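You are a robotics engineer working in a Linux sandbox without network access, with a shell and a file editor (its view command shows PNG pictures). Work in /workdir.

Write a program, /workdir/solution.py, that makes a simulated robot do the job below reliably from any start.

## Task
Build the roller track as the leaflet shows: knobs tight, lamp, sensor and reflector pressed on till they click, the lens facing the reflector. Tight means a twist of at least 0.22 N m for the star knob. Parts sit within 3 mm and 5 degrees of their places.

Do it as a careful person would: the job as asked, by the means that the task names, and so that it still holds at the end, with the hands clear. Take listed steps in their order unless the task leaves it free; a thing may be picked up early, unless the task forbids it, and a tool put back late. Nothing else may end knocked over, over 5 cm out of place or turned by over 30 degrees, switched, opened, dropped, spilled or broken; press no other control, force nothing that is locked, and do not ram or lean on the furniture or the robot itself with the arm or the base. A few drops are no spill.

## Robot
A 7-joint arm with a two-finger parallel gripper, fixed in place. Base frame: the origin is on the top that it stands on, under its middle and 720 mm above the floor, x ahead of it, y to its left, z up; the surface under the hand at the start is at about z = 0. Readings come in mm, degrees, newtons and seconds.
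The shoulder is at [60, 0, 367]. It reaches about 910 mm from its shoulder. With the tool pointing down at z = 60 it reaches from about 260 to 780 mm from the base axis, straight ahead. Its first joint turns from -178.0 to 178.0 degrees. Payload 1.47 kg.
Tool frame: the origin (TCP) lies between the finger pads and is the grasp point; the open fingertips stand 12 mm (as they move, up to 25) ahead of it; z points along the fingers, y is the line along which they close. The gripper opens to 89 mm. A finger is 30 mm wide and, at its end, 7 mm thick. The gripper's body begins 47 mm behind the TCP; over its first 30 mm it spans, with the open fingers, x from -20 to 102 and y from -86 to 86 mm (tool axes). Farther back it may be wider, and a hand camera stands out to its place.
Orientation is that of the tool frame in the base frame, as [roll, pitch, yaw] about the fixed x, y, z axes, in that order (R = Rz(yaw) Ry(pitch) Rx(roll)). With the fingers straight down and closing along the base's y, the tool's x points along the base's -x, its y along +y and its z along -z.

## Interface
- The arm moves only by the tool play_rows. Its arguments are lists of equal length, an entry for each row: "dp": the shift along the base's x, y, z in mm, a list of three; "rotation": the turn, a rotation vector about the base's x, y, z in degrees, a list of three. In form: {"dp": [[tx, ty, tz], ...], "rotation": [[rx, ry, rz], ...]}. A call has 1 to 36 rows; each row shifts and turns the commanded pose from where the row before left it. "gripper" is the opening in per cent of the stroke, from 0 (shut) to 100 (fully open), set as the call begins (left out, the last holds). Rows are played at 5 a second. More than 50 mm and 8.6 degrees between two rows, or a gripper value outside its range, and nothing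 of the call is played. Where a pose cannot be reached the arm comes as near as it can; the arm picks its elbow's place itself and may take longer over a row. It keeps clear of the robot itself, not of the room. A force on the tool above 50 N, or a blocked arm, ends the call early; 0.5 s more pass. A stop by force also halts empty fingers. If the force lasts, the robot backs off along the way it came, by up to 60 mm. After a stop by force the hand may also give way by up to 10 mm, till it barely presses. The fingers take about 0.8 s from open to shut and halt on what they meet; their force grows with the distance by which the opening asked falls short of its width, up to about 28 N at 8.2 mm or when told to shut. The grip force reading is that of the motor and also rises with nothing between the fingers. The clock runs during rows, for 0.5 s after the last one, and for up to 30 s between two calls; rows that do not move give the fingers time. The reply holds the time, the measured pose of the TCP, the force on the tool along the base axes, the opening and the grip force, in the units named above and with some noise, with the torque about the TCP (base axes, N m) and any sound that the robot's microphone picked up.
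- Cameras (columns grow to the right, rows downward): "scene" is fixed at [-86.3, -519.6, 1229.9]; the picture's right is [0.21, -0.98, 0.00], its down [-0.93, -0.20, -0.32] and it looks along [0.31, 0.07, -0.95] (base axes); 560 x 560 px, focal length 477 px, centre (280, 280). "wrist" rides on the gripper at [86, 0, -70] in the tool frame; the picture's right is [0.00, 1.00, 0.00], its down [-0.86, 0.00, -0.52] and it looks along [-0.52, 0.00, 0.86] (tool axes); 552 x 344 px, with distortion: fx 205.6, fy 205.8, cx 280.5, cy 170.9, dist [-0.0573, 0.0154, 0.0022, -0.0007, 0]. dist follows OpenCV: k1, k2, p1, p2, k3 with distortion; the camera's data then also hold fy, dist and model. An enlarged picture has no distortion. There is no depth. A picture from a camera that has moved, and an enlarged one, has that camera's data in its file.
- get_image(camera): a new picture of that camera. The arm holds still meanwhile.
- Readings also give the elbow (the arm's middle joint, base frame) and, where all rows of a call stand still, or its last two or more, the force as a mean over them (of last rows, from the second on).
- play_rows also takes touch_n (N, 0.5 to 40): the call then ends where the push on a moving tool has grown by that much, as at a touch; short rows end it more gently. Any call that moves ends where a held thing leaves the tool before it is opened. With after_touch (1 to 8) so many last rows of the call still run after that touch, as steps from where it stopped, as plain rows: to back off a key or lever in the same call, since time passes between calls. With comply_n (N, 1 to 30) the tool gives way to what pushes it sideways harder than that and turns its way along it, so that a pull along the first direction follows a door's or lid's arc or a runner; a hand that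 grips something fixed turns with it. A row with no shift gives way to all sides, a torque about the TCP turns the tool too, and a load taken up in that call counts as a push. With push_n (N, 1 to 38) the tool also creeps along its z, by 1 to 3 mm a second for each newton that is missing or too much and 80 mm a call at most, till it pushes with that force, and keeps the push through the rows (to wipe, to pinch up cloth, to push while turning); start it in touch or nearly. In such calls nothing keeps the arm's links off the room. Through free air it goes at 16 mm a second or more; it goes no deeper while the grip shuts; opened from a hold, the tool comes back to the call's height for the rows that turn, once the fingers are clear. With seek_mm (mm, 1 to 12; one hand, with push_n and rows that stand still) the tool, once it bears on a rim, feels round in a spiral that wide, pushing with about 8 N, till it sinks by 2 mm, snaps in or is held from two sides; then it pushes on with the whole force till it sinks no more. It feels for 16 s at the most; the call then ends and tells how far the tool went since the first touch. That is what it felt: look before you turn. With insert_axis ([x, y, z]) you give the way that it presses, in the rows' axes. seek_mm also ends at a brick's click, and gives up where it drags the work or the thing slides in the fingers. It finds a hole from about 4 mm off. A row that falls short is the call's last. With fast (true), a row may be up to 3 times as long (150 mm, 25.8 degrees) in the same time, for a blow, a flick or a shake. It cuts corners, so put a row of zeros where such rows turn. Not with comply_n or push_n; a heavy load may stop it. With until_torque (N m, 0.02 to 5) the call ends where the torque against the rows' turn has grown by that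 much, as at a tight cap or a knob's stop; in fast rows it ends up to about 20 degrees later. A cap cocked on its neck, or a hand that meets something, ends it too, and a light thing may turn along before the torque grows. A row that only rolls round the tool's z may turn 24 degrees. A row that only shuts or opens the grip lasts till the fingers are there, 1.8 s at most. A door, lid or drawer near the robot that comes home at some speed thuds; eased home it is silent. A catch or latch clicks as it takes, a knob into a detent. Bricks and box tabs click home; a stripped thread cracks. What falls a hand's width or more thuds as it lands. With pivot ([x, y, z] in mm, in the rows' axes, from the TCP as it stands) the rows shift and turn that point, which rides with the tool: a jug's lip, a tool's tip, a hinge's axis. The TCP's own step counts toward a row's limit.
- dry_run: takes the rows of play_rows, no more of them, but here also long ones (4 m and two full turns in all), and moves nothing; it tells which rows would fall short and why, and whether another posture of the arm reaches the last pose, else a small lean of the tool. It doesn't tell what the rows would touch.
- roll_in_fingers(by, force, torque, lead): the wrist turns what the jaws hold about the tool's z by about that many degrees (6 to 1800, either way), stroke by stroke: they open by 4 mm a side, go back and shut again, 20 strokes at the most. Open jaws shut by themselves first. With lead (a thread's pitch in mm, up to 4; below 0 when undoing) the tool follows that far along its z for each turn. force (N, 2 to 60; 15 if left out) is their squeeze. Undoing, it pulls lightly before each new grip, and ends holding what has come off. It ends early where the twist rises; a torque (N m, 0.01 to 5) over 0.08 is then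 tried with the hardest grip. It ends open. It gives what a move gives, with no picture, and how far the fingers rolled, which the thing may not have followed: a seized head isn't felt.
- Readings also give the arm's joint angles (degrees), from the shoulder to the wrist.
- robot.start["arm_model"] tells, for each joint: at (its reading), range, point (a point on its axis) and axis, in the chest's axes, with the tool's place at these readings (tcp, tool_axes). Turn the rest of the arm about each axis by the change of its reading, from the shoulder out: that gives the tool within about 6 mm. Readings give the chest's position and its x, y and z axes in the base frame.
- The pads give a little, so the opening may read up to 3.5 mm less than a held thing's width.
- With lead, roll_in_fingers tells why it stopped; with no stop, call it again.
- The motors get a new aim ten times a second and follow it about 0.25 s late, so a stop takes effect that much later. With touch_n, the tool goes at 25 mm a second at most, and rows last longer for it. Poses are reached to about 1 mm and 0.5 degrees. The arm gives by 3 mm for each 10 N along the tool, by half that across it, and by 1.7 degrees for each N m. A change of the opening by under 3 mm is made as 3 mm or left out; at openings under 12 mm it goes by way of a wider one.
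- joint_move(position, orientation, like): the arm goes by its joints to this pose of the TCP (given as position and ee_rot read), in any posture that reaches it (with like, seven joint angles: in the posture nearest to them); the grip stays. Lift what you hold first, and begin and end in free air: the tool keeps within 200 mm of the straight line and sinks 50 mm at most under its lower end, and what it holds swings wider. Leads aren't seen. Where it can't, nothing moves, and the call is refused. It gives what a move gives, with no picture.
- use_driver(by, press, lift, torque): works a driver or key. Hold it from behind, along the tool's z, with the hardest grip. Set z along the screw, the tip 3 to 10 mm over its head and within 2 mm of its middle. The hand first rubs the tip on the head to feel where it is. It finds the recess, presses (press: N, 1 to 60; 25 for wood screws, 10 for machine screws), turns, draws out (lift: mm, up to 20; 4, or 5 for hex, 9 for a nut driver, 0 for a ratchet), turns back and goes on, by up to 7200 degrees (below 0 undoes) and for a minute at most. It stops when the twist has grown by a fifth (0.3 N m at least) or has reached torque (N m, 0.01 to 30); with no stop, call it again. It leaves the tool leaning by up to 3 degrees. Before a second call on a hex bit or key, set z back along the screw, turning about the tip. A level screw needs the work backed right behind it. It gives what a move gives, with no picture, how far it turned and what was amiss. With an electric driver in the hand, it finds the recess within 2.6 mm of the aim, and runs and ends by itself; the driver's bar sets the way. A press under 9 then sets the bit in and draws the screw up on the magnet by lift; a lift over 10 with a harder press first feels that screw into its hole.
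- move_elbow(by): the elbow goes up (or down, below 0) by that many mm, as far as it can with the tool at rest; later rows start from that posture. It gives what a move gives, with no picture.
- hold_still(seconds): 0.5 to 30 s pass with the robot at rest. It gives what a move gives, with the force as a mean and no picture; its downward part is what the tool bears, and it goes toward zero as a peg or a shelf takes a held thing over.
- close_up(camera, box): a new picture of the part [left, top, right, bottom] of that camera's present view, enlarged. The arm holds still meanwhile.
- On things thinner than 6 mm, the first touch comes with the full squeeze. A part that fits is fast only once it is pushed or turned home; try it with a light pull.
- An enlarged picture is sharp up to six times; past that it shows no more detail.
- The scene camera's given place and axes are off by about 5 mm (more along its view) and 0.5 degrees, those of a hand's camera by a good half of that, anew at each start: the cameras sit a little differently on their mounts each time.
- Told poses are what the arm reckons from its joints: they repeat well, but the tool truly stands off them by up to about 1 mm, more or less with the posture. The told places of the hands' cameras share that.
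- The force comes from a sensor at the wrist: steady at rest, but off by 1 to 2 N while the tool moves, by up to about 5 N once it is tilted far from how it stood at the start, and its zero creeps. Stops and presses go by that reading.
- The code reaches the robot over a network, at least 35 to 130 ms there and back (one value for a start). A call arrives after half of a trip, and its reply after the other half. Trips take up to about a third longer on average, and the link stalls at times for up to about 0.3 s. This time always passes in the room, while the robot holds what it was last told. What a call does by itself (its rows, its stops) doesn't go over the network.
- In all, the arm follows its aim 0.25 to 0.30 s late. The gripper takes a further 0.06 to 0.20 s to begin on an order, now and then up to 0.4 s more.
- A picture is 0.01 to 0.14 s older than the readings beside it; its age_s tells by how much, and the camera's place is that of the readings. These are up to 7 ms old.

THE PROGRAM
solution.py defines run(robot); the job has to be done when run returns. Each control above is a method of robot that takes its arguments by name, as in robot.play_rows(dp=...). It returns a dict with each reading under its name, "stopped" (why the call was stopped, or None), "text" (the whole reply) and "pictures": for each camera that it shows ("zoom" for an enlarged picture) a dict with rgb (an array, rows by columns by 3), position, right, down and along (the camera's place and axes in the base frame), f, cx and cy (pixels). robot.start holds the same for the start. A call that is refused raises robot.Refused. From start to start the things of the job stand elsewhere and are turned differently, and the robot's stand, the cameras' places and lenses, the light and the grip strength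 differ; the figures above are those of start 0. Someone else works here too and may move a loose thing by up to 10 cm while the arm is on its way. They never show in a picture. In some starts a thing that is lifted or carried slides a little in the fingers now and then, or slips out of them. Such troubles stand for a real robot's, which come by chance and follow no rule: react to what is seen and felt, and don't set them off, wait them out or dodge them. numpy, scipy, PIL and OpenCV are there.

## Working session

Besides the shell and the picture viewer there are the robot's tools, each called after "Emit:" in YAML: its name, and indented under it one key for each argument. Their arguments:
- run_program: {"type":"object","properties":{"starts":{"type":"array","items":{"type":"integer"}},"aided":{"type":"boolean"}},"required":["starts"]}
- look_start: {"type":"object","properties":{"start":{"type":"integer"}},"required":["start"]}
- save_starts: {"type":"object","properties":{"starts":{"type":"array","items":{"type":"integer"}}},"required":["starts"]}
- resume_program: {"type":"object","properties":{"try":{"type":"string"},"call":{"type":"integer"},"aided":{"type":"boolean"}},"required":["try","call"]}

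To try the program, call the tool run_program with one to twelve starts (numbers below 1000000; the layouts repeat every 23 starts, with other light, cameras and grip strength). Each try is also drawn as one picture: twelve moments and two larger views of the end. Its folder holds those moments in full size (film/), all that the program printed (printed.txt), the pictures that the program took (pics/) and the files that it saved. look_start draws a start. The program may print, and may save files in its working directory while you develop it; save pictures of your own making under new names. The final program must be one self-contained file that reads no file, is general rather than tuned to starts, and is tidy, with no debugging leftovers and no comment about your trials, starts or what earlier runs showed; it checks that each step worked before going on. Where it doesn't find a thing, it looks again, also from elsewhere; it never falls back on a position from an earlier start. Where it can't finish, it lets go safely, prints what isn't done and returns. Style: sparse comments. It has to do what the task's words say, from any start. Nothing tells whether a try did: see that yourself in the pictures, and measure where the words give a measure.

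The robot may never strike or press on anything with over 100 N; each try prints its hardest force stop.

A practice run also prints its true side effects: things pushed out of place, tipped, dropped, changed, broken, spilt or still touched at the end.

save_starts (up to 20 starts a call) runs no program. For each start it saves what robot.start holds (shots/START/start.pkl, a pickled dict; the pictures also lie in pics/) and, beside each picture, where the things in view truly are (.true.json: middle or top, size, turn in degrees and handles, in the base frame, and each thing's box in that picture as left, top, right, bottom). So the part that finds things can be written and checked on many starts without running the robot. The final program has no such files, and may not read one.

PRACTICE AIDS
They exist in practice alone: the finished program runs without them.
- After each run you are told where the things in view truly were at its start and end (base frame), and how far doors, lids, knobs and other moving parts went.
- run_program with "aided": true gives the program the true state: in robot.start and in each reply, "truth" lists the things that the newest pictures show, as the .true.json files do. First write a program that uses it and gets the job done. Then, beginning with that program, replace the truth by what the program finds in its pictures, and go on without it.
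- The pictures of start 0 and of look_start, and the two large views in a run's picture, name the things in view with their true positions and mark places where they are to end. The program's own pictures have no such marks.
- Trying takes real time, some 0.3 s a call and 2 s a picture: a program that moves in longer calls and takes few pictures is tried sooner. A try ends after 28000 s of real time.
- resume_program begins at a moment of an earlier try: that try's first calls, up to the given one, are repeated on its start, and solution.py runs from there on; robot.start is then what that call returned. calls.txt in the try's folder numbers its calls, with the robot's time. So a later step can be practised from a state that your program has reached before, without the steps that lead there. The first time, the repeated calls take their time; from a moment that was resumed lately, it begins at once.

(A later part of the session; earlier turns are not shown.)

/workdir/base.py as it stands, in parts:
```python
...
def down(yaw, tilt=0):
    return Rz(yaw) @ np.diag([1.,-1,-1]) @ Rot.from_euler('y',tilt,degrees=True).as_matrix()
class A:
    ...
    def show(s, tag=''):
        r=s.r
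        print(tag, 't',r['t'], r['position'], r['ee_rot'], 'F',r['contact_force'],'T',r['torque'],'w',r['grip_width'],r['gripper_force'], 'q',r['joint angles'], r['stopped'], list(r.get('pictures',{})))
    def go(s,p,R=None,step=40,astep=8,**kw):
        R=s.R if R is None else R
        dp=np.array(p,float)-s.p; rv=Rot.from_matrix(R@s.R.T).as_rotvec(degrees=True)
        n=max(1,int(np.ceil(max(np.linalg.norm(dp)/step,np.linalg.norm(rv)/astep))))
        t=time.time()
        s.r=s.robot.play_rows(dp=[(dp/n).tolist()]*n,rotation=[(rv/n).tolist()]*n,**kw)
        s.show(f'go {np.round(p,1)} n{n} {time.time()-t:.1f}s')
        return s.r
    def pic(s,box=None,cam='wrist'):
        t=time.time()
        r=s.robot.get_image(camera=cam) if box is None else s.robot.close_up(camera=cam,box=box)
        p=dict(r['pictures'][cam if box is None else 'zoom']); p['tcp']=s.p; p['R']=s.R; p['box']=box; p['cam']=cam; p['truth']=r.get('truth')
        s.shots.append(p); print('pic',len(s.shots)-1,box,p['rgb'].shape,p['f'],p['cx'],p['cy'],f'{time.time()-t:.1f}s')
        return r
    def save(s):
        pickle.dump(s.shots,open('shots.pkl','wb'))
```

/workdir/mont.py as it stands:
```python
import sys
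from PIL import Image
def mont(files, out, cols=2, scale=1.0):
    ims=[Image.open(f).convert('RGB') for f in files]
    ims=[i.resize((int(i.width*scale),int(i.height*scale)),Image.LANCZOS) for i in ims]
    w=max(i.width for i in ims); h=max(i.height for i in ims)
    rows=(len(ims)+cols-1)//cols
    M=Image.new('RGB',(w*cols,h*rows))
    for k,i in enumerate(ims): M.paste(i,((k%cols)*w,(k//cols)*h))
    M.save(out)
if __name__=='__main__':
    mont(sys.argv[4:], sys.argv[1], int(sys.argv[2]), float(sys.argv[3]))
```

```bash
cd /workdir; cat >> base.py <<'EOF'

def rotm(a, t):
    x,y,z=a; c,s=np.cos(t),np.sin(t); C=1-c
    return np.array([[c+x*x*C,x*y*C-z*s,x*z*C+y*s],[y*x*C+z*s,c+y*y*C,y*z*C-x*s],[z*x*C-y*s,z*y*C+x*s,c+z*z*C]])
class Kin:
    def __init__(s,start):
        m=start['arm_model']; s.at=np.array(m['at']); s.rng=np.array(m['range'])
        s.P=np.array(m['point'])+[0,0,367.]; s.A=np.array(m['axis']); s.A/=np.linalg.norm(s.A,axis=1)[:,None]
        s.tcp=np.array(m['tcp'])+[0,0,367.]; s.R0=np.array(m['tool_axes']).T
    def fk(s,q):
        R=np.eye(3);t=np.zeros(3);P=[];Ax=[]
        for k in range(7):
            P.append(R@s.P[k]+t);Ax.append(R@s.A[k])
            Q=rotm(s.A[k],np.radians(q[k]-s.at[k])); t=t+R@(s.P[k]-Q@s.P[k]); R=R@Q
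        return R@s.tcp+t,R@s.R0,np.array(P),np.array(Ax)
    def ik(s,p,R):
        b=np.degrees(np.arctan2(p[1],p[0]-60)); y=np.degrees(np.arctan2(R[1,0],R[0,0]))
        q=np.array([b,20,0,120,0,40,(b-y+180)%360-180.])
        for i in range(60):
            pp,RR,P,Ax=s.fk(q)
            e=np.r_[(p-pp)/300,Rot.from_matrix(R@RR.T).as_rotvec()]
            if np.abs(e).max()<1e-4: break
            J=np.r_[np.cross(Ax,pp-P).T/300,Ax.T]; J[:,2]=0
            d=J.T@np.linalg.solve(J@J.T+1e-4*np.eye(6),e); d*=min(1,.3/np.abs(d).max()); q+=np.degrees(d)
        q[6]=(q[6]+180)%360-180
        return q, np.abs(e).max()<1e-3 and np.all(q>s.rng[:,0]) and np.all(q<s.rng[:,1])
CAM=np.array([86,0,-70.]); CAMR=np.array([[0,1,0],[-.856,0,-.517],[-.517,0,.856]])
def jm(a,kin,p,R):
    q,ok=kin.ik(np.array(p,float),R)
    t=time.time()
    try:
        a.r=a.robot.joint_move(position=list(map(float,p)),orientation=Rot.from_matrix(R).as_euler('xyz',degrees=True).tolist(),like=q.tolist())
        a.show(f'jm {np.round(p)} {np.round(q)} {ok} {time.time()-t:.1f}s'); return True
    except a.robot.Refused as e:
        print('refused',np.round(p),np.round(q),ok,e); return False
def aim(a,X,rad):
    c=CAMR@(a.R.T@(np.array(X)-a.p)-CAM); x,y=c[:2]/c[2]; r2=x*x+y*y; k=1-.0573*r2+.0154*r2*r2
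    u,v=280.5+205.6*x*k,170.9+205.8*y*k; h=max(29,205.6*rad/c[2])
    return a.pic([int(max(0,u-h*1.6)),int(max(0,v-h)),int(min(552,u+h*1.6)),int(min(344,v+h))])
def view(a,kin,X,yaw,dist,rad,tilt=0,off=0):
    R=down(yaw,tilt); d=CAMR[2]*np.cos(np.radians(off))+CAMR[1]*np.sin(np.radians(off))
    p=np.array(X)-R@(CAM+d*dist)
    if not kin.ik(p,R)[1]: print('no ik',p,yaw); return
    y0=a.r['joint angles'][6]; q=kin.ik(p,R)[0]
    if jm(a,kin,p,R): aim(a,X,rad)
EOF
cat base.py > solution.py; cat >> solution.py <<'EOF'
def run(robot):
    a=A(robot); a.show(); kin=Kin(robot.start)
    jm(a,kin,[300,-300,300],down(200))
    for X,rad in (([129,-445,18],28),([134,-579,27],38),([121,-774,25],38),([594,-513,26],38)):
        b=np.degrees(np.arctan2(X[1],X[0]-60))
        jm(a,kin,np.array([X[0]*.8,X[1]*.8,250]),down(b+150))
        for dy in (160,110,50,-10,-70,-130,-165):
            view(a,kin,X,b+dy,210,rad,off=15)
        jm(a,kin,np.array([X[0]*.8,X[1]*.8,250]),down(b-150))
        view(a,kin,X,b-170,190,rad,off=-30)
        jm(a,kin,np.array([X[0]*.8,X[1]*.8,250]),down(b-150))
        jm(a,kin,np.array([X[0]*.8,X[1]*.8,250]),down(b))
    a.save()
EOF
```

```text
(no output)
```

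Emit:
run_program:
  starts: [7]

```text
start 7: the program ran to its end; ended at 94 s after 61 calls; force stops 3, the hardest at 74 N; side effects: none; picture: runs/004_start7/film.png
truly, at the start (base frame, mm): steel roller middle [245.0, 95.0, 21.0], turned -90.0 degrees; steel roller middle [245.0, 33.0, 21.0], turned -90.0 degrees; steel roller middle [245.0, -29.0, 21.0], turned -90.0 degrees; steel roller middle [401.0, 95.0, 21.0], turned -90.0 degrees; steel roller middle [401.0, 33.0, 21.0], turned -90.0 degrees; brake roller middle [401.0, -29.0, 21.0], turned -90.0 degrees; guide rail middle [440.0, -229.0, 11.0], turned -84.0 degrees; guide rail middle [449.0, -622.0, 11.0], turned -88.0 degrees; end stop middle [283.0, -388.0, 23.0], turned 52.0 degrees; star knob middle [90.0, -289.0, 18.0], turned 6.0 degrees; star knob middle [139.0, -720.0, 18.0], turned 147.0 degrees; star knob middle [215.0, -607.0, 18.0], turned 34.0 degrees; star knob middle [129.0, -445.0, 18.0], turned 37.0 degrees; light sensor middle [121.0, -774.0, 25.0], turned 66.0 degrees; reflector middle [134.0, -579.0, 27.0], turned -62.0 degrees; signal lamp middle [594.0, -513.0, 26.0], turned 135.0 degrees
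truly, at the end (base frame, mm): steel roller middle [245.0, 95.0, 21.0], turned -90.0 degrees; steel roller middle [245.0, 33.0, 21.0], turned -90.0 degrees; steel roller middle [245.0, -29.0, 21.0], turned -90.0 degrees; steel roller middle [401.0, 95.0, 21.0], turned -90.0 degrees; steel roller middle [401.0, 33.0, 21.0], turned -90.0 degrees; brake roller middle [401.0, -29.0, 21.0], turned -90.0 degrees; guide rail middle [440.0, -229.0, 11.0], turned -84.0 degrees; guide rail middle [449.0, -622.0, 11.0], turned -88.0 degrees; end stop middle [283.0, -388.0, 23.0], turned 52.0 degrees; star knob middle [90.0, -289.0, 18.0], turned 6.0 degrees; star knob middle [139.0, -720.0, 18.0], turned 147.0 degrees; star knob middle [215.0, -607.0, 18.0], turned 34.0 degrees; star knob middle [129.0, -445.0, 18.0], turned 37.0 degrees; light sensor middle [121.0, -774.0, 25.0], turned 66.0 degrees; reflector middle [134.0, -579.0, 27.0], turned -62.0 degrees; signal lamp middle [594.0, -513.0, 26.0], turned 135.0 degrees
02.] [ -42.   58.    0.   66.    0.   56. -158.] True 0.6s t 78.6 [564.7, -453.7, 101.4] [-179.9, -0.3, 116.0] F [-0.5, 0.5, -0.4] T [-0.06, -0.08, 0.0] w 88.8 0.0 q [-42.7, 58.3, 1.3, 65.8, -1.4, 56.2, -157.3] None []
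pic 18 [219, 188, 342, 265] (347, 552, 3) 910.0 275.5 -75.4 0.6s
jm [ 620. -453.  102.] [ -39.   75.    0.   35.    0.   70. -105.] True 0.8s t 80.4 [609.1, -464.0, 115.5] [175.3, -3.4, 79.9] F [-8.7, 4.4, 11.6] T [0.74, -0.96, 0.65] w 88.8 0.1 q [-43.7, 67.0, 4.5, 48.2, 1.4, 62.7, -122.5] the force on the tool passed its limit at 74 N (the readings are from after the stop); the commanded pose is now the measured one []
pic 19 [206, 174, 327, 249] (347, 552, 3) 927.2 340.2 -11.5 0.4s
no ik [ 659.01963105 -505.99510861  101.53484281] 6.149044947326182
no ik [ 632.57622942 -565.80620654  101.53484281] -53.85095505267382
no ik [ 567.55659837 -572.81109793  101.53484281] -113.85095505267381
jm [ 529. -520.  102.] [-48.  64.   0.  55.   0.  61. 126.] True 1.0s t 82.3 [593.7, -477.7, 120.5] [173.8, -6.8, 58.0] F [-12.4, 3.6, 9.4] T [0.28, -1.28, 1.02] w 88.8 0.1 q [-46.5, 62.1, 4.6, 57.1, 4.7, 56.3, -104.5] the force on the tool passed its limit at 61 N (the readings are from after the stop); the commanded pose is now the measured one []
pic 20 [228, 157, 350, 234] (347, 552, 3) 917.3 237.1 62.6 0.5s
jm [ 537. -481.  102.] [-45.  58.   0.  67.   0.  55. 164.] True 0.7s t 83.5 [589.5, -483.2, 121.7] [173.7, -6.8, 55.8] F [-3.1, -0.3, 1.5] T [0.14, -0.32, 0.17] w 88.8 0.1 q [-46.8, 61.7, 4.2, 57.9, 5.0, 55.7, -103.0] the force on the tool passed its limit at 50 N (the readings are from after the stop); the commanded pose is now the measured one []
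pic 21 [229, 149, 352, 227] (347, 552, 3) 906.2 230.7 97.5 0.4s
jm [ 475. -410.  250.] [-45.  26.   0.  95.   0.  59. 149.] True 2.5s t 89.3 [474.9, -410.3, 250.3] [-180.0, 0.2, 166.3] F [-0.4, 0.2, 0.0] T [-0.02, -0.06, -0.01] w 88.8 0.0 q [-41.8, 25.7, -3.5, 95.6, 1.9, 58.6, 147.8] None []
no ik [ 662.30802341 -558.81626166  145.96537167] -213.8509550526738
jm [ 475. -410.  250.] [-45.  26.   0.  95.   0.  59. 149.] True 0.5s t 90.1 [474.9, -410.4, 250.2] [179.9, 0.2, 166.4] F [0.0, -0.1, -0.1] T [0.02, -0.01, -0.01] w 88.8 0.0 q [-41.8, 25.7, -3.5, 95.6, 1.9, 58.7, 147.7] None []
jm [ 475. -410.  250.] [-45.  26.   0.  95.   0.  59.  -1.] True 1.2s t 93.8 [475.4, -410.3, 249.9] [180.0, 0.1, -43.7] F [-0.4, -0.1, 0.2] T [0.01, -0.06, -0.01] w 88.8 0.1 q [-45.1, 25.9, 0.5, 95.2, -0.3, 59.0, -0.7] None []
```

```bash
cd /workdir; R=$(ls -d runs/* | tail -1); grep -v ^pic $R/printed.txt | sed 's/F \[.*q \[/q [/' | cut -c1-260 | head -30; python3 mont.py tmp/a.png 4 0.75 $R/pics/*zoom.png
```

```text
 t 0.0 [453.6, -181.3, 309.0] [180.0, 0.1, -179.9] q [-41.6, -6.0, 16.4, 126.4, 2.0, 59.3, 153.6] None ['scene', 'wrist']
jm [ 300 -300  300] [-51. -15.   0. 137.  -0.  58. 109.] True 0.7s t 1.7 [299.5, -300.7, 299.6] [-179.8, 0.1, -159.9] q [-50.0, -14.7, -1.3, 137.0, -0.4, 57.5, 108.8] None []
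jm [ 103. -356.  250.] [ -83.  -15.    0.  146.   -0.   49. -152.] True 1.9s t 7.5 [103.4, -356.2, 250.1] [179.9, -0.1, 68.6] q [-78.3, -15.3, -4.8, 146.3, -1.4, 49.0, -150.6] None []
jm [ 142. -381.   94.] [ -78.   15.    0.  146.   -0.   20. -157.] True 0.7s t 8.9 [141.9, -380.8, 93.5] [-180.0, -0.1, 78.8] q [-78.0, 14.8, 0.1, 145.6, 0.1, 19.7, -156.7] None []
jm [ 186. -413.   94.] [ -73.   20.    0.  137.   -0.   23. -102.] True 0.7s t 10.9 [186.5, -413.2, 93.4] [-179.9, 0.0, 28.7] q [-72.5, 20.1, -0.4, 136.6, 0.3, 23.4, -101.9] None []
jm [ 185. -479.   94.] [-75.  28.   0. 123.  -0.  29. -44.] True 1.0s t 12.8 [185.4, -479.0, 93.4] [-179.7, 0.1, -31.4] q [-74.7, 28.1, -0.7, 122.4, 0.9, 29.7, -44.7] None []
jm [ 128. -510.   94.] [-82.  31.   0. 118.  -0.  31.   9.] True 0.8s t 14.7 [127.6, -510.2, 93.0] [179.9, -0.1, -91.2] q [-81.0, 30.7, -1.4, 118.1, 1.3, 31.1, 7.9] None []
jm [  72. -477.   94.] [-89.  26.   0. 127.  -0.  27.  63.] True 0.7s t 16.8 [71.9, -476.3, 93.3] [179.9, -0.1, -151.3] q [-85.6, 25.6, -2.8, 127.0, 2.3, 27.4, 61.1] None []
jm [  73. -411.   94.] [-88.  17.   0. 141.  -0.  21. 123.] True 0.7s t 18.9 [73.4, -411.1, 93.7] [-179.9, -0.1, 149.0] q [-84.7, 17.5, -3.1, 141.1, 2.0, 21.4, 121.5] None []
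jm [ 103. -385.   94.] [-84.  15.   0. 146.  -0.  19. 163.] True 0.6s t 20.5 [103.3, -385.0, 93.8] [-179.8, -0.1, 113.9] q [-79.1, 14.5, -4.0, 146.0, 2.3, 19.6, 160.9] None []
jm [ 103. -356.  250.] [-83. -15.   0. 146.  -0.  49. 148.] True 0.6s t 21.9 [103.0, -356.3, 250.3] [-179.8, 0.1, 128.8] q [-81.6, -15.4, -1.5, 146.5, -0.6, 48.7, 148.7] None []
jm [ 156. -523.  138.] [-80.  27.   0. 114.  -0.  39. 172.] True 0.6s t 23.8 [155.5, -523.1, 137.8] [180.0, -0.2, 108.7] q [-77.1, 27.5, -2.7, 113.7, 2.0, 39.0, 170.3] None []
jm [ 103. -356.  250.] [-83. -15.   0. 146.  -0.  49. 148.] True 0.7s t 25.4 [103.3, -355.6, 250.5] [180.0, 0.2, 128.6] q [-81.5, -15.5, -1.6, 146.5, -0.5, 48.8, 148.7] None []
jm [ 103. -356.  250.] [-83. -15.   0. 146.  -0.  49.  -2.] True 1.5s t 29.2 [103.3, -356.0, 249.7] [179.9, 0.0, -81.2] q [-79.4, -15.3, -3.6, 146.4, -1.4, 48.9, -0.7] None []
jm [ 107. -463.  250.] [ -84.    5.    0.  125.   -0.   51. -151.] True 1.2s t 32.9 [107.5, -463.3, 249.8] [179.9, -0.1, 67.2] q [-77.7, 4.8, -6.6, 124.8, 0.9, 50.6, -152.0] None []
jm [ 148. -515.  103.] [ -80.   30.    0.  116.   -0.   33. -158.] True 0.7s t 34.2 [148.6, -514.9, 101.6] [-179.8, -0.3, 77.4] q [-80.5, 30.7, 0.3, 115.9, -0.3, 33.8, -157.5] None []
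jm [ 192. -549.  103.] [ -76.   37.    0.  105.   -0.   38. -104.] True 0.7s t 36.1 [192.2, -549.0, 102.6] [-179.9, -0.1, 27.2] q [-76.3, 36.6, -0.2, 105.3, 0.3, 38.3, -103.8] None []
jm [ 189. -614.  103.] [-78.  47.   0.  87.   0.  47. -45.] True 0.7s t 38.1 [188.9, -614.6, 102.1] [-179.8, 0.1, -32.8] q [-77.6, 47.1, -0.7, 86.2, 0.8, 46.9, -45.8] None []
jm [ 131. -644.  103.] [-84.  51.   0.  79.   0.  50.   9.] True 0.7s t 40.1 [130.5, -644.5, 102.7] [-179.9, 0.1, -92.8] q [-84.2, 51.0, 0.6, 79.1, -0.4, 50.1, 9.2] None []
jm [  76. -609.  103.] [-89.  44.   0.  93.   0.  44.  64.] True 0.7s t 42.1 [76.2, -609.0, 102.5] [-179.9, 0.1, -152.8] q [-87.8, 43.6, -0.8, 92.7, 1.0, 43.7, 63.7] None []
jm [  79. -544.  103.] [-88.  33.   0. 111.  -0.  36. 125.] True 0.7s t 44.1 [79.1, -543.9, 102.5] [179.9, 0.3, 147.2] q [-85.3, 33.5, -2.9, 110.8, 3.2, 35.6, 122.5] None []
jm [ 109. -518.  103.] [-85.  30.   0. 117.  -0.  33. 163.] True 0.7s t 45.7 [109.4, -518.3, 102.6] [-179.9, 0.0, 112.3] q [-80.9, 30.3, -3.6, 116.7, 3.2, 33.1, 161.0] None []
jm [ 107. -463.  250.] [-84.   5.   0. 125.  -0.  51. 149.] True 0.5s t 47.1 [107.1, -463.5, 250.3] [-180.0, 0.3, 127.3] q [-79.3, 4.5, -5.0, 125.0, 0.6, 50.3, 148.0] None []
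jm [ 158. -658.  147.] [-81.  50.   0.  72.   0.  57. 171.] True 0.6s t 48.9 [158.3, -657.3, 146.5] [180.0, -0.1, 107.2] q [-78.7, 50.4, -4.1, 72.4, 3.7, 57.4, 169.5] None []
jm [ 107. -463.  250.] [-84.   5.   0. 125.  -0.  51. 149.] True 0.7s t 51.0 [107.3, -462.7, 249.8] [-180.0, -0.1, 127.0] q [-78.2, 4.7, -6.1, 124.8, 0.6, 50.6, 148.4] None []
jm [ 107. -463.  250.] [-84.   5.   0. 125.  -0.  51.  -1.] True 1.4s t 54.7 [106.9, -463.1, 249.4] [179.9, -0.2, -82.9] q [-79.5, 4.6, -4.8, 125.1, 0.4, 50.2, -1.6] None []
jm [  97. -619.  250.] [ -87.   33.    0.   84.    0.   63. -151.] True 1.2s t 58.4 [96.7, -618.7, 249.7] [-179.8, -0.3, 64.7] q [-87.0, 33.3, 0.5, 83.6, -0.3, 63.4, -151.2] None []
jm [ 138. -711.  101.] [ -84.   71.    0.   42.    0.   67. -158.] True 1.0s t 60.0 [138.5, -711.4, 100.4] [-179.9, 0.1, 74.3] q [-84.5, 71.2, 2.2, 42.1, -2.3, 66.7, -157.2] None []
no ik [ 180.50476073 -746.8742857   100.53484281] 24.506244477036347
no ik [ 174.24393805 -811.96977729  100.53484281] -35.49375552296365
```

View /workdir/tmp/a.png

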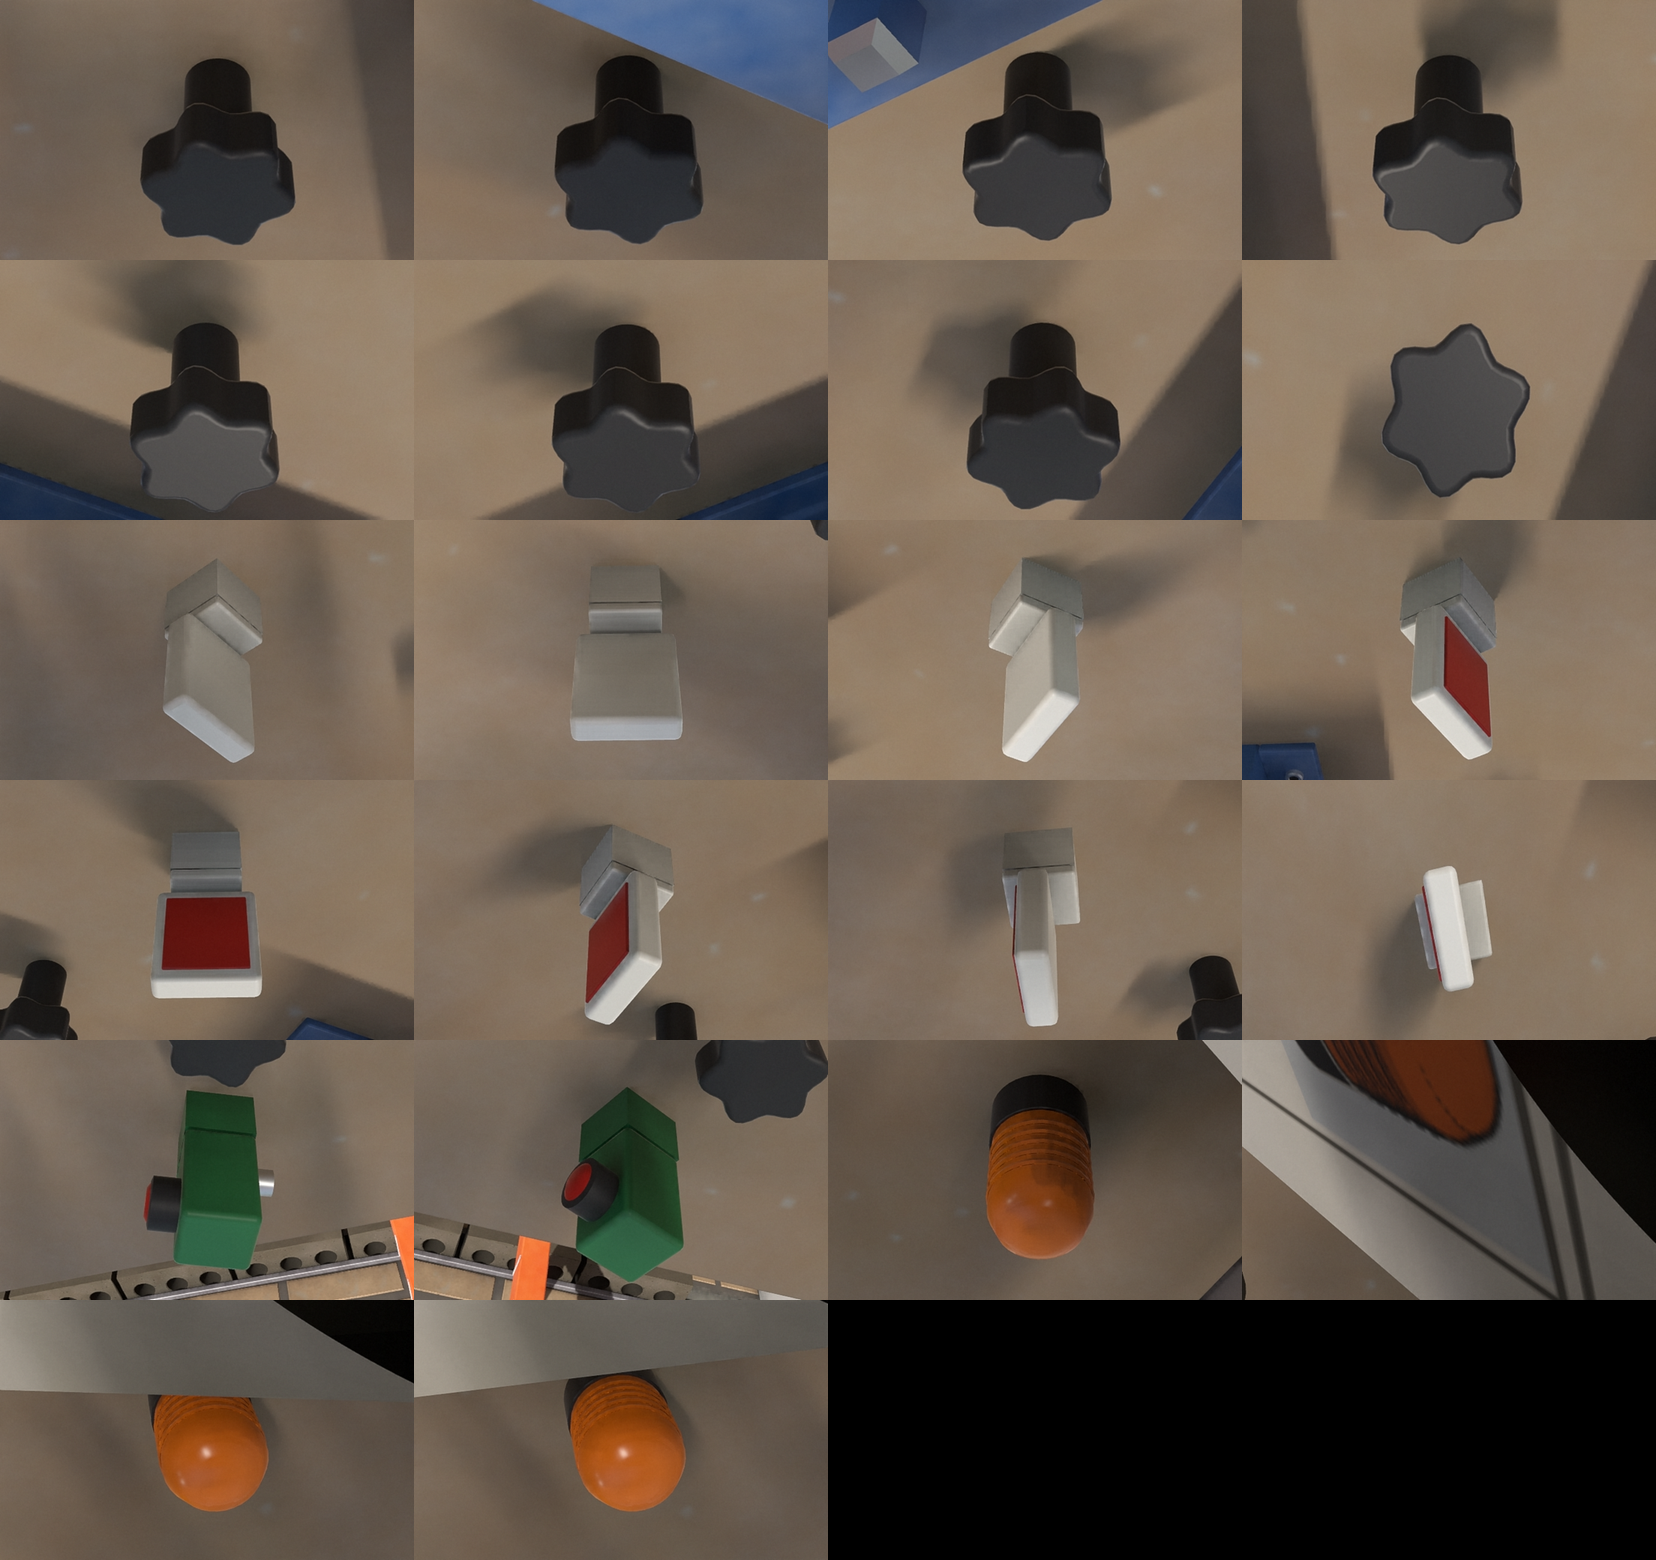

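```bash
cd /workdir; cat base.py > solution.py; cat >> solution.py <<'EOF'
def sc(a,X,rad):
    p=a.robot.start['pictures']['scene']; d=np.array(X)-p['position']; z=d@p['along']
    u=p['cx']+p['f']*(d@p['right'])/z; v=p['cy']+p['f']*(d@p['down'])/z; h=max(47,p['f']*rad/z)
    a.pic([int(u-h),int(v-h),int(u+h),int(v+h)],cam='scene')
def run(robot):
    a=A(robot); a.show(); kin=Kin(robot.start)
    jm(a,kin,[300,-300,300],down(200))
    F=[[205,-455,70],[205,-375,70],[205,-195,70],[360,-455,70],[360,-375,70],[360,-195,70],[360,-115,70],[283,-490,70]]
    for p,yaw in (([330,-300,230],190),([330,-440,190],250),([250,-250,230],290),([230,-300,230],0),([260,-420,210],-30),([300,-330,220],70)):
        if yaw==70: jm(a,kin,[300,-330,300],down(0))
        jm(a,kin,p,down(yaw)); a.pic()
        for X in F:
            c=CAMR@(a.R.T@(np.array(X)-a.p)-CAM); x,y=c[:2]/c[2]
            if abs(x)<1.1 and -.75<y<.35: aim(a,X,35)
    jm(a,kin,[300,-330,300],down(0))
    jm(a,kin,[300,-330,300],down(-90))
    jm(a,kin,[450,-560,200],down(-130)); a.pic(); aim(a,[449,-510,11],45); aim(a,[449,-730,11],45)
    jm(a,kin,[430,-640,130],down(-135)); a.pic(); aim(a,[449,-740,11],35)
    jm(a,kin,[430,-600,200],down(-100))
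    jm(a,kin,[400,-560,200],down(-20)); a.pic(); aim(a,[449,-510,11],45); aim(a,[449,-730,11],45)
    jm(a,kin,[300,-300,300],down(-20))
    jm(a,kin,[330,30,250],down(0)); a.pic(); aim(a,[401,-29,21],70); aim(a,[245,33,21],70); aim(a,[130,-130,100],70); aim(a,[130,130,100],70)
    jm(a,kin,[330,30,200],down(90)); a.pic(); aim(a,[401,-29,21],50); aim(a,[245,33,21],50); aim(a,[330,33,21],30)
    jm(a,kin,[300,-300,300],down(0))
    jm(a,kin,[150,-350,250],down(-90)); a.pic()
    for yaw in (-90,-35,55,): 
        jm(a,kin,[150,-450,350],down(yaw)); sc(a,[150,-450,450],170)
    jm(a,kin,[150,-450,350],down(-35)); a.go(a.p,gripper=35); a.go(a.p); a.pic(); sc(a,[150,-450,420],130)
    a.go(a.p,gripper=0); a.go(a.p); a.pic(); sc(a,[150,-450,420],130)
    a.save()
EOF
```

```text
(no output)
```

Emit:
run_program:
  starts: [7]
  aided: true

```text
start 7: the program ran to its end; ended at 51 s after 90 calls; force stops 0; side effects: none; picture: runs/005_start7/film.png
truly, at the start (base frame, mm): steel roller middle [245.0, 95.0, 21.0], turned -90.0 degrees; steel roller middle [245.0, 33.0, 21.0], turned -90.0 degrees; steel roller middle [245.0, -29.0, 21.0], turned -90.0 degrees; steel roller middle [401.0, 95.0, 21.0], turned -90.0 degrees; steel roller middle [401.0, 33.0, 21.0], turned -90.0 degrees; brake roller middle [401.0, -29.0, 21.0], turned -90.0 degrees; guide rail middle [440.0, -229.0, 11.0], turned -84.0 degrees; guide rail middle [449.0, -622.0, 11.0], turned -88.0 degrees; end stop middle [283.0, -388.0, 23.0], turned 52.0 degrees; star knob middle [90.0, -289.0, 18.0], turned 6.0 degrees; star knob middle [139.0, -720.0, 18.0], turned 147.0 degrees; star knob middle [215.0, -607.0, 18.0], turned 34.0 degrees; star knob middle [129.0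, -445.0, 18.0], turned 37.0 degrees; light sensor middle [121.0, -774.0, 25.0], turned 66.0 degrees; reflector middle [134.0, -579.0, 27.0], turned -62.0 degrees; signal lamp middle [594.0, -513.0, 26.0], turned 135.0 degrees
truly, at the end (base frame, mm): steel roller middle [245.0, 95.0, 21.0], turned -90.0 degrees; steel roller middle [245.0, 33.0, 21.0], turned -90.0 degrees; steel roller middle [245.0, -29.0, 21.0], turned -90.0 degrees; steel roller middle [401.0, 95.0, 21.0], turned -90.0 degrees; steel roller middle [401.0, 33.0, 21.0], turned -90.0 degrees; brake roller middle [401.0, -29.0, 21.0], turned -90.0 degrees; guide rail middle [440.0, -229.0, 11.0], turned -84.0 degrees; guide rail middle [449.0, -622.0, 11.0], turned -88.0 degrees; end stop middle [283.0, -388.0, 23.0], turned 52.0 degrees; star knob middle [90.0, -289.0, 18.0], turned 6.0 degrees; star knob middle [139.0, -720.0, 18.0], turned 147.0 degrees; star knob middle [215.0, -607.0, 18.0], turned 34.0 degrees; star knob middle [129.0, -445.0, 18.0], turned 37.0 degrees; light sensor middle [121.0, -774.0, 25.0], turned 66.0 degrees; reflector middle [134.0, -579.0, 27.0], turned -62.0 degrees; signal lamp middle [594.0, -513.0, 26.0], turned 135.0 degrees
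.2, 0.3, -0.1] T [-0.05, -0.03, -0.01] w 88.8 0.0 q [-49.9, -14.7, -1.6, 136.8, -0.3, 57.7, -51.3] None []
jm [ 150 -350  250] [-76. -15.   0. 146.  -0.  49.  14.] True 0.8s t 38.0 [149.5, -349.8, 250.2] [-179.7, 0.0, -90.1] F [0.0, 0.1, -0.2] T [-0.01, 0.01, 0.0] w 88.8 0.1 q [-72.7, -14.8, -3.1, 145.9, -0.7, 48.8, 14.9] None []
pic 55 None (344, 552, 3) 205.6 280.5 170.9 0.6s
jm [ 150 -450  350] [-79.  -3.   0. 116.   0.  66.  11.] True 0.5s t 39.5 [149.6, -450.1, 349.6] [-179.7, 0.0, -89.9] F [0.2, 0.0, 0.2] T [0.0, 0.02, -0.01] w 88.8 0.0 q [-72.7, -2.9, -6.0, 116.4, -0.1, 66.4, 11.2] None []
pic 56 [145, 37, 390, 282] (560, 560, 3) 1137.0 308.6 555.4 0.6s
jm [ 150 -450  350] [-79.  -3.   0. 116.   0.  67. -44.] True 0.7s t 41.4 [149.7, -450.1, 350.0] [-179.8, -0.1, -35.0] F [0.0, 0.0, 0.0] T [0.01, -0.01, -0.02] w 88.8 0.0 q [-70.1, -2.8, -8.6, 116.2, -0.2, 66.6, -43.5] None []
pic 57 [145, 37, 390, 282] (560, 560, 3) 1137.0 308.6 555.4 0.7s
jm [ 150 -450  350] [ -79.   -3.    0.  116.    0.   67. -134.] True 1.0s t 44.0 [150.0, -449.9, 349.7] [-179.9, -0.1, 55.0] F [-0.4, 0.3, 0.0] T [-0.04, -0.06, 0.0] w 88.8 0.2 q [-65.9, -2.8, -12.6, 116.2, -0.6, 66.7, -133.1] None []
pic 58 [145, 37, 390, 282] (560, 560, 3) 1137.0 308.6 555.4 0.6s
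jm [ 150 -450  350] [-79.  -3.   0. 116.   0.  67. -44.] True 0.9s t 46.6 [150.0, -450.0, 349.4] [-179.8, -0.1, -34.9] F [0.4, 0.2, 0.1] T [-0.02, 0.06, -0.01] w 88.8 0.1 q [-65.8, -2.9, -12.7, 116.3, -0.4, 66.5, -43.4] None []
go [ 150.  -450.   349.4] n1 0.7s t 48.1 [150.0, -450.0, 350.1] [-179.8, -0.1, -34.9] F [0.2, -0.1, -0.3] T [0.02, 0.03, -0.01] w 31.7 0.0 q [-65.8, -2.9, -12.7, 116.3, -0.5, 66.6, -43.4] None []
go [ 150.  -450.   350.1] n1 0.3s t 48.9 [150.0, -449.9, 350.0] [-179.8, -0.1, -34.9] F [0.1, 0.0, -0.1] T [0.01, 0.02, -0.01] w 31.7 0.1 q [-65.8, -2.9, -12.7, 116.3, -0.5, 66.6, -43.4] None []
pic 59 None (344, 552, 3) 205.6 280.5 170.9 0.7s
pic 60 [177, 87, 359, 268] (560, 560, 3) 1530.6 316.9 595.4 0.5s
go [ 150.  -449.9  350. ] n1 0.4s t 50.3 [150.0, -449.9, 350.0] [-179.8, -0.1, -34.9] F [0.3, 0.2, -0.1] T [-0.02, 0.05, -0.01] w 0.0 22.5 q [-65.8, -2.9, -12.7, 116.3, -0.5, 66.6, -43.4] None []
go [ 150.  -449.9  350. ] n1 0.3s t 51.1 [150.0, -449.9, 350.0] [-179.8, -0.1, -34.9] F [0.1, -0.1, -0.2] T [0.02, 0.03, -0.02] w 0.0 22.7 q [-65.8, -2.9, -12.7, 116.3, -0.5, 66.6, -43.4] None []
pic 61 None (344, 552, 3) 205.6 280.5 170.9 0.4s
pic 62 [177, 87, 359, 268] (560, 560, 3) 1530.6 316.9 595.4 0.5s
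```

```bash
cd /workdir; cat > sh.py <<'EOF'
import sys,pickle,cv2,numpy as np
def sheet(ims,out,cols=4,scale=.75,labels=None):
    ims=[cv2.resize(i,None,fx=scale,fy=scale,interpolation=cv2.INTER_AREA if scale<1 else cv2.INTER_CUBIC) for i in ims]
    w=max(i.shape[1] for i in ims);h=max(i.shape[0] for i in ims);rows=(len(ims)+cols-1)//cols
    M=np.zeros((h*rows,w*cols,3),np.uint8)
    for k,i in enumerate(ims):
        i=np.ascontiguousarray(i)
        if labels is not None: cv2.putText(i,str(labels[k]),(3,16),0,.55,(255,255,0),2)
        M[(k//cols)*h:(k//cols)*h+i.shape[0],(k%cols)*w:(k%cols)*w+i.shape[1]]=i
    cv2.imwrite(out,M[...,::-1])
if __name__=='__main__':
    S=pickle.load(open(sys.argv[1]+'/shots.pkl','rb')); idx=list(eval(sys.argv[2])); idx=[i for i in idx if i<len(S)]
    sheet([S[i]['rgb'] for i in idx],'tmp/a.png',int(sys.argv[3]),float(sys.argv[4]),idx)
EOF
R=$(ls -d runs/* | tail -1); grep -v ^pic $R/printed.txt | grep -v None| cut -c1-260; grep -c ^pic $R/printed.txt; python3 sh.py $R 'range(0,48)' 6 0.5
```

```text
refused [ 430 -640  130] [-60.  82.   0.  17.   0.  81.  75.] False it found no way there; nothing moved
63
```

View /workdir/tmp/a.png

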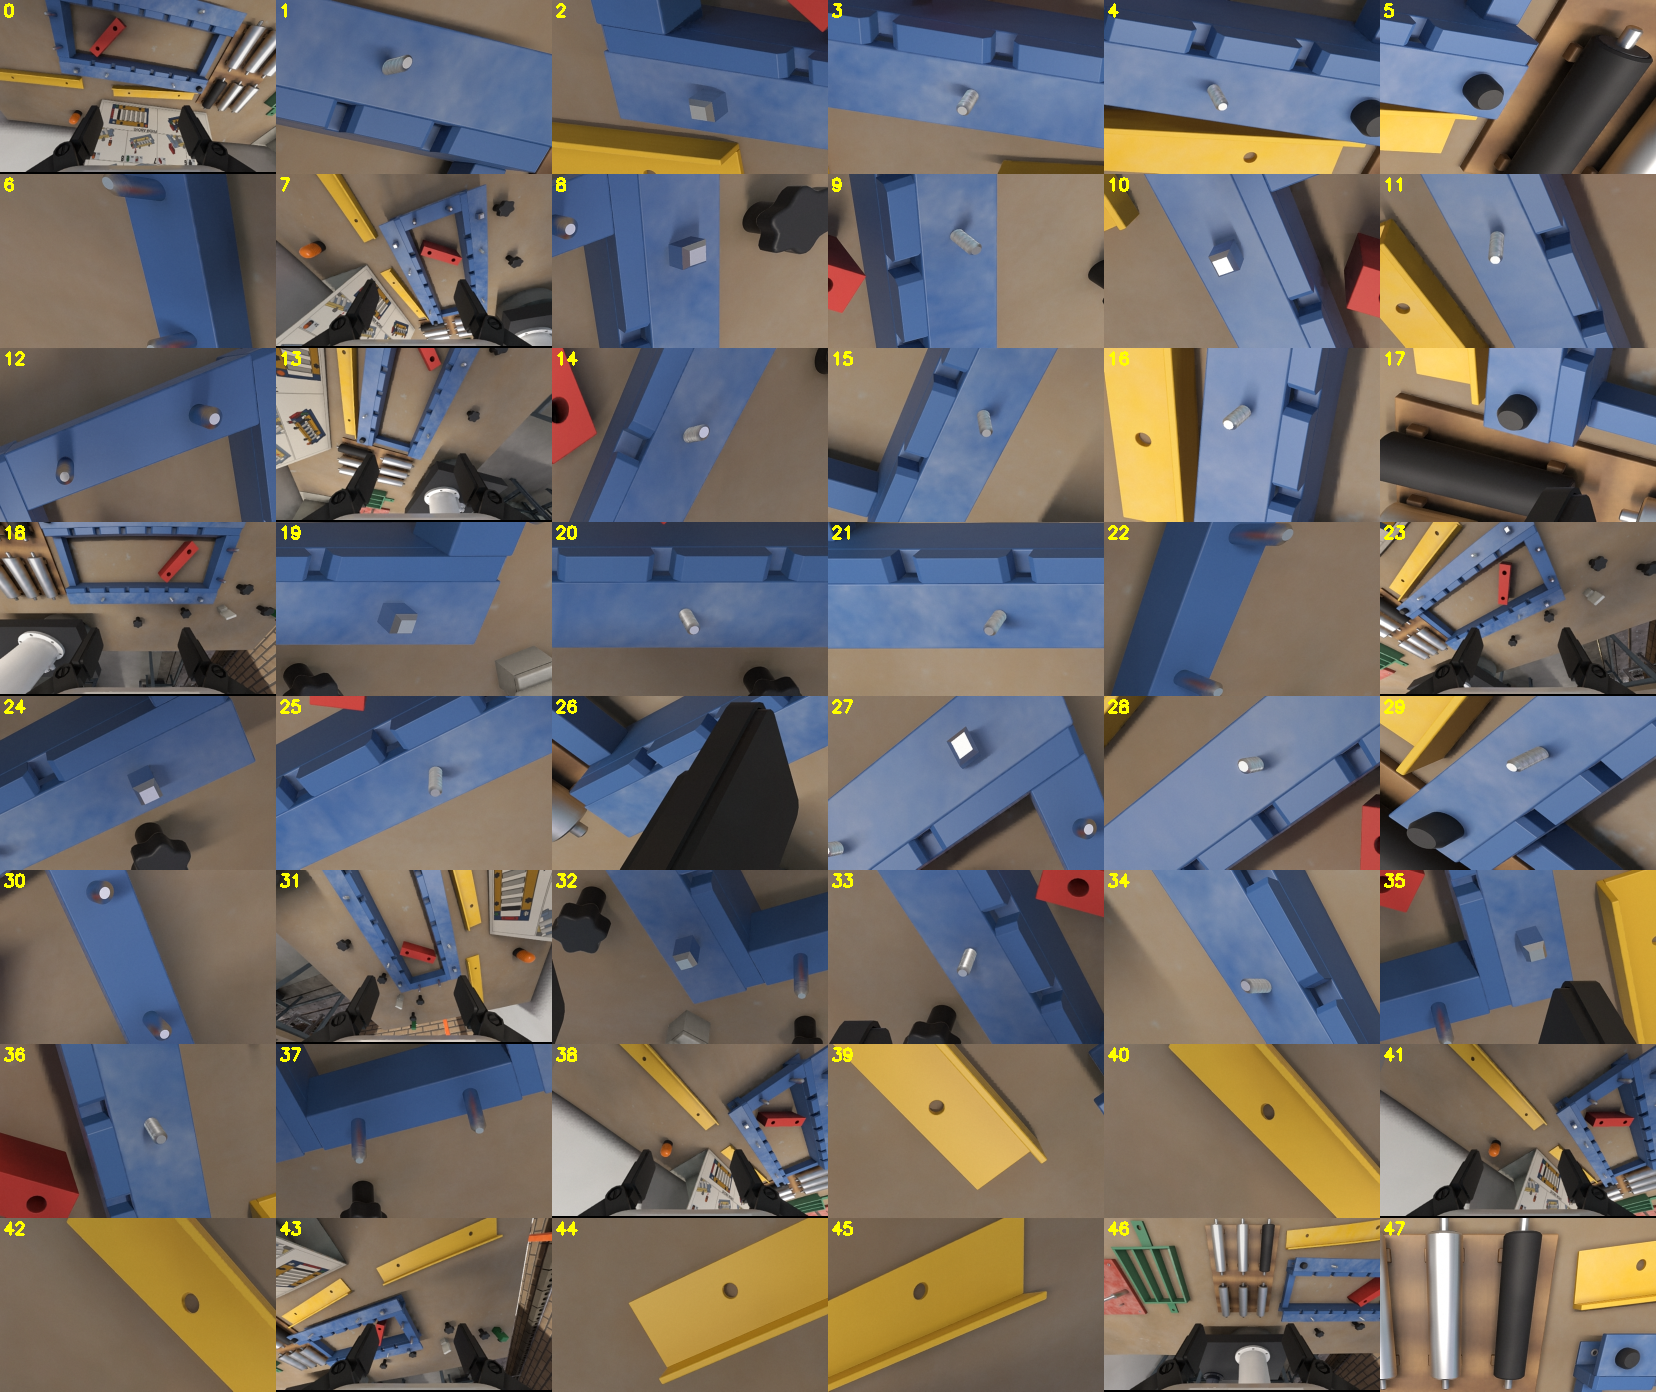

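```bash
cd /workdir; R=runs/005_start7; python3 sh.py $R '[56,57,58,60,62]' 3 0.9; mv tmp/a.png tmp/b.png;  python3 sh.py $R '[46,48,49,50,51,52,53,54,59]' 3 1
```

```text
(no output)
```

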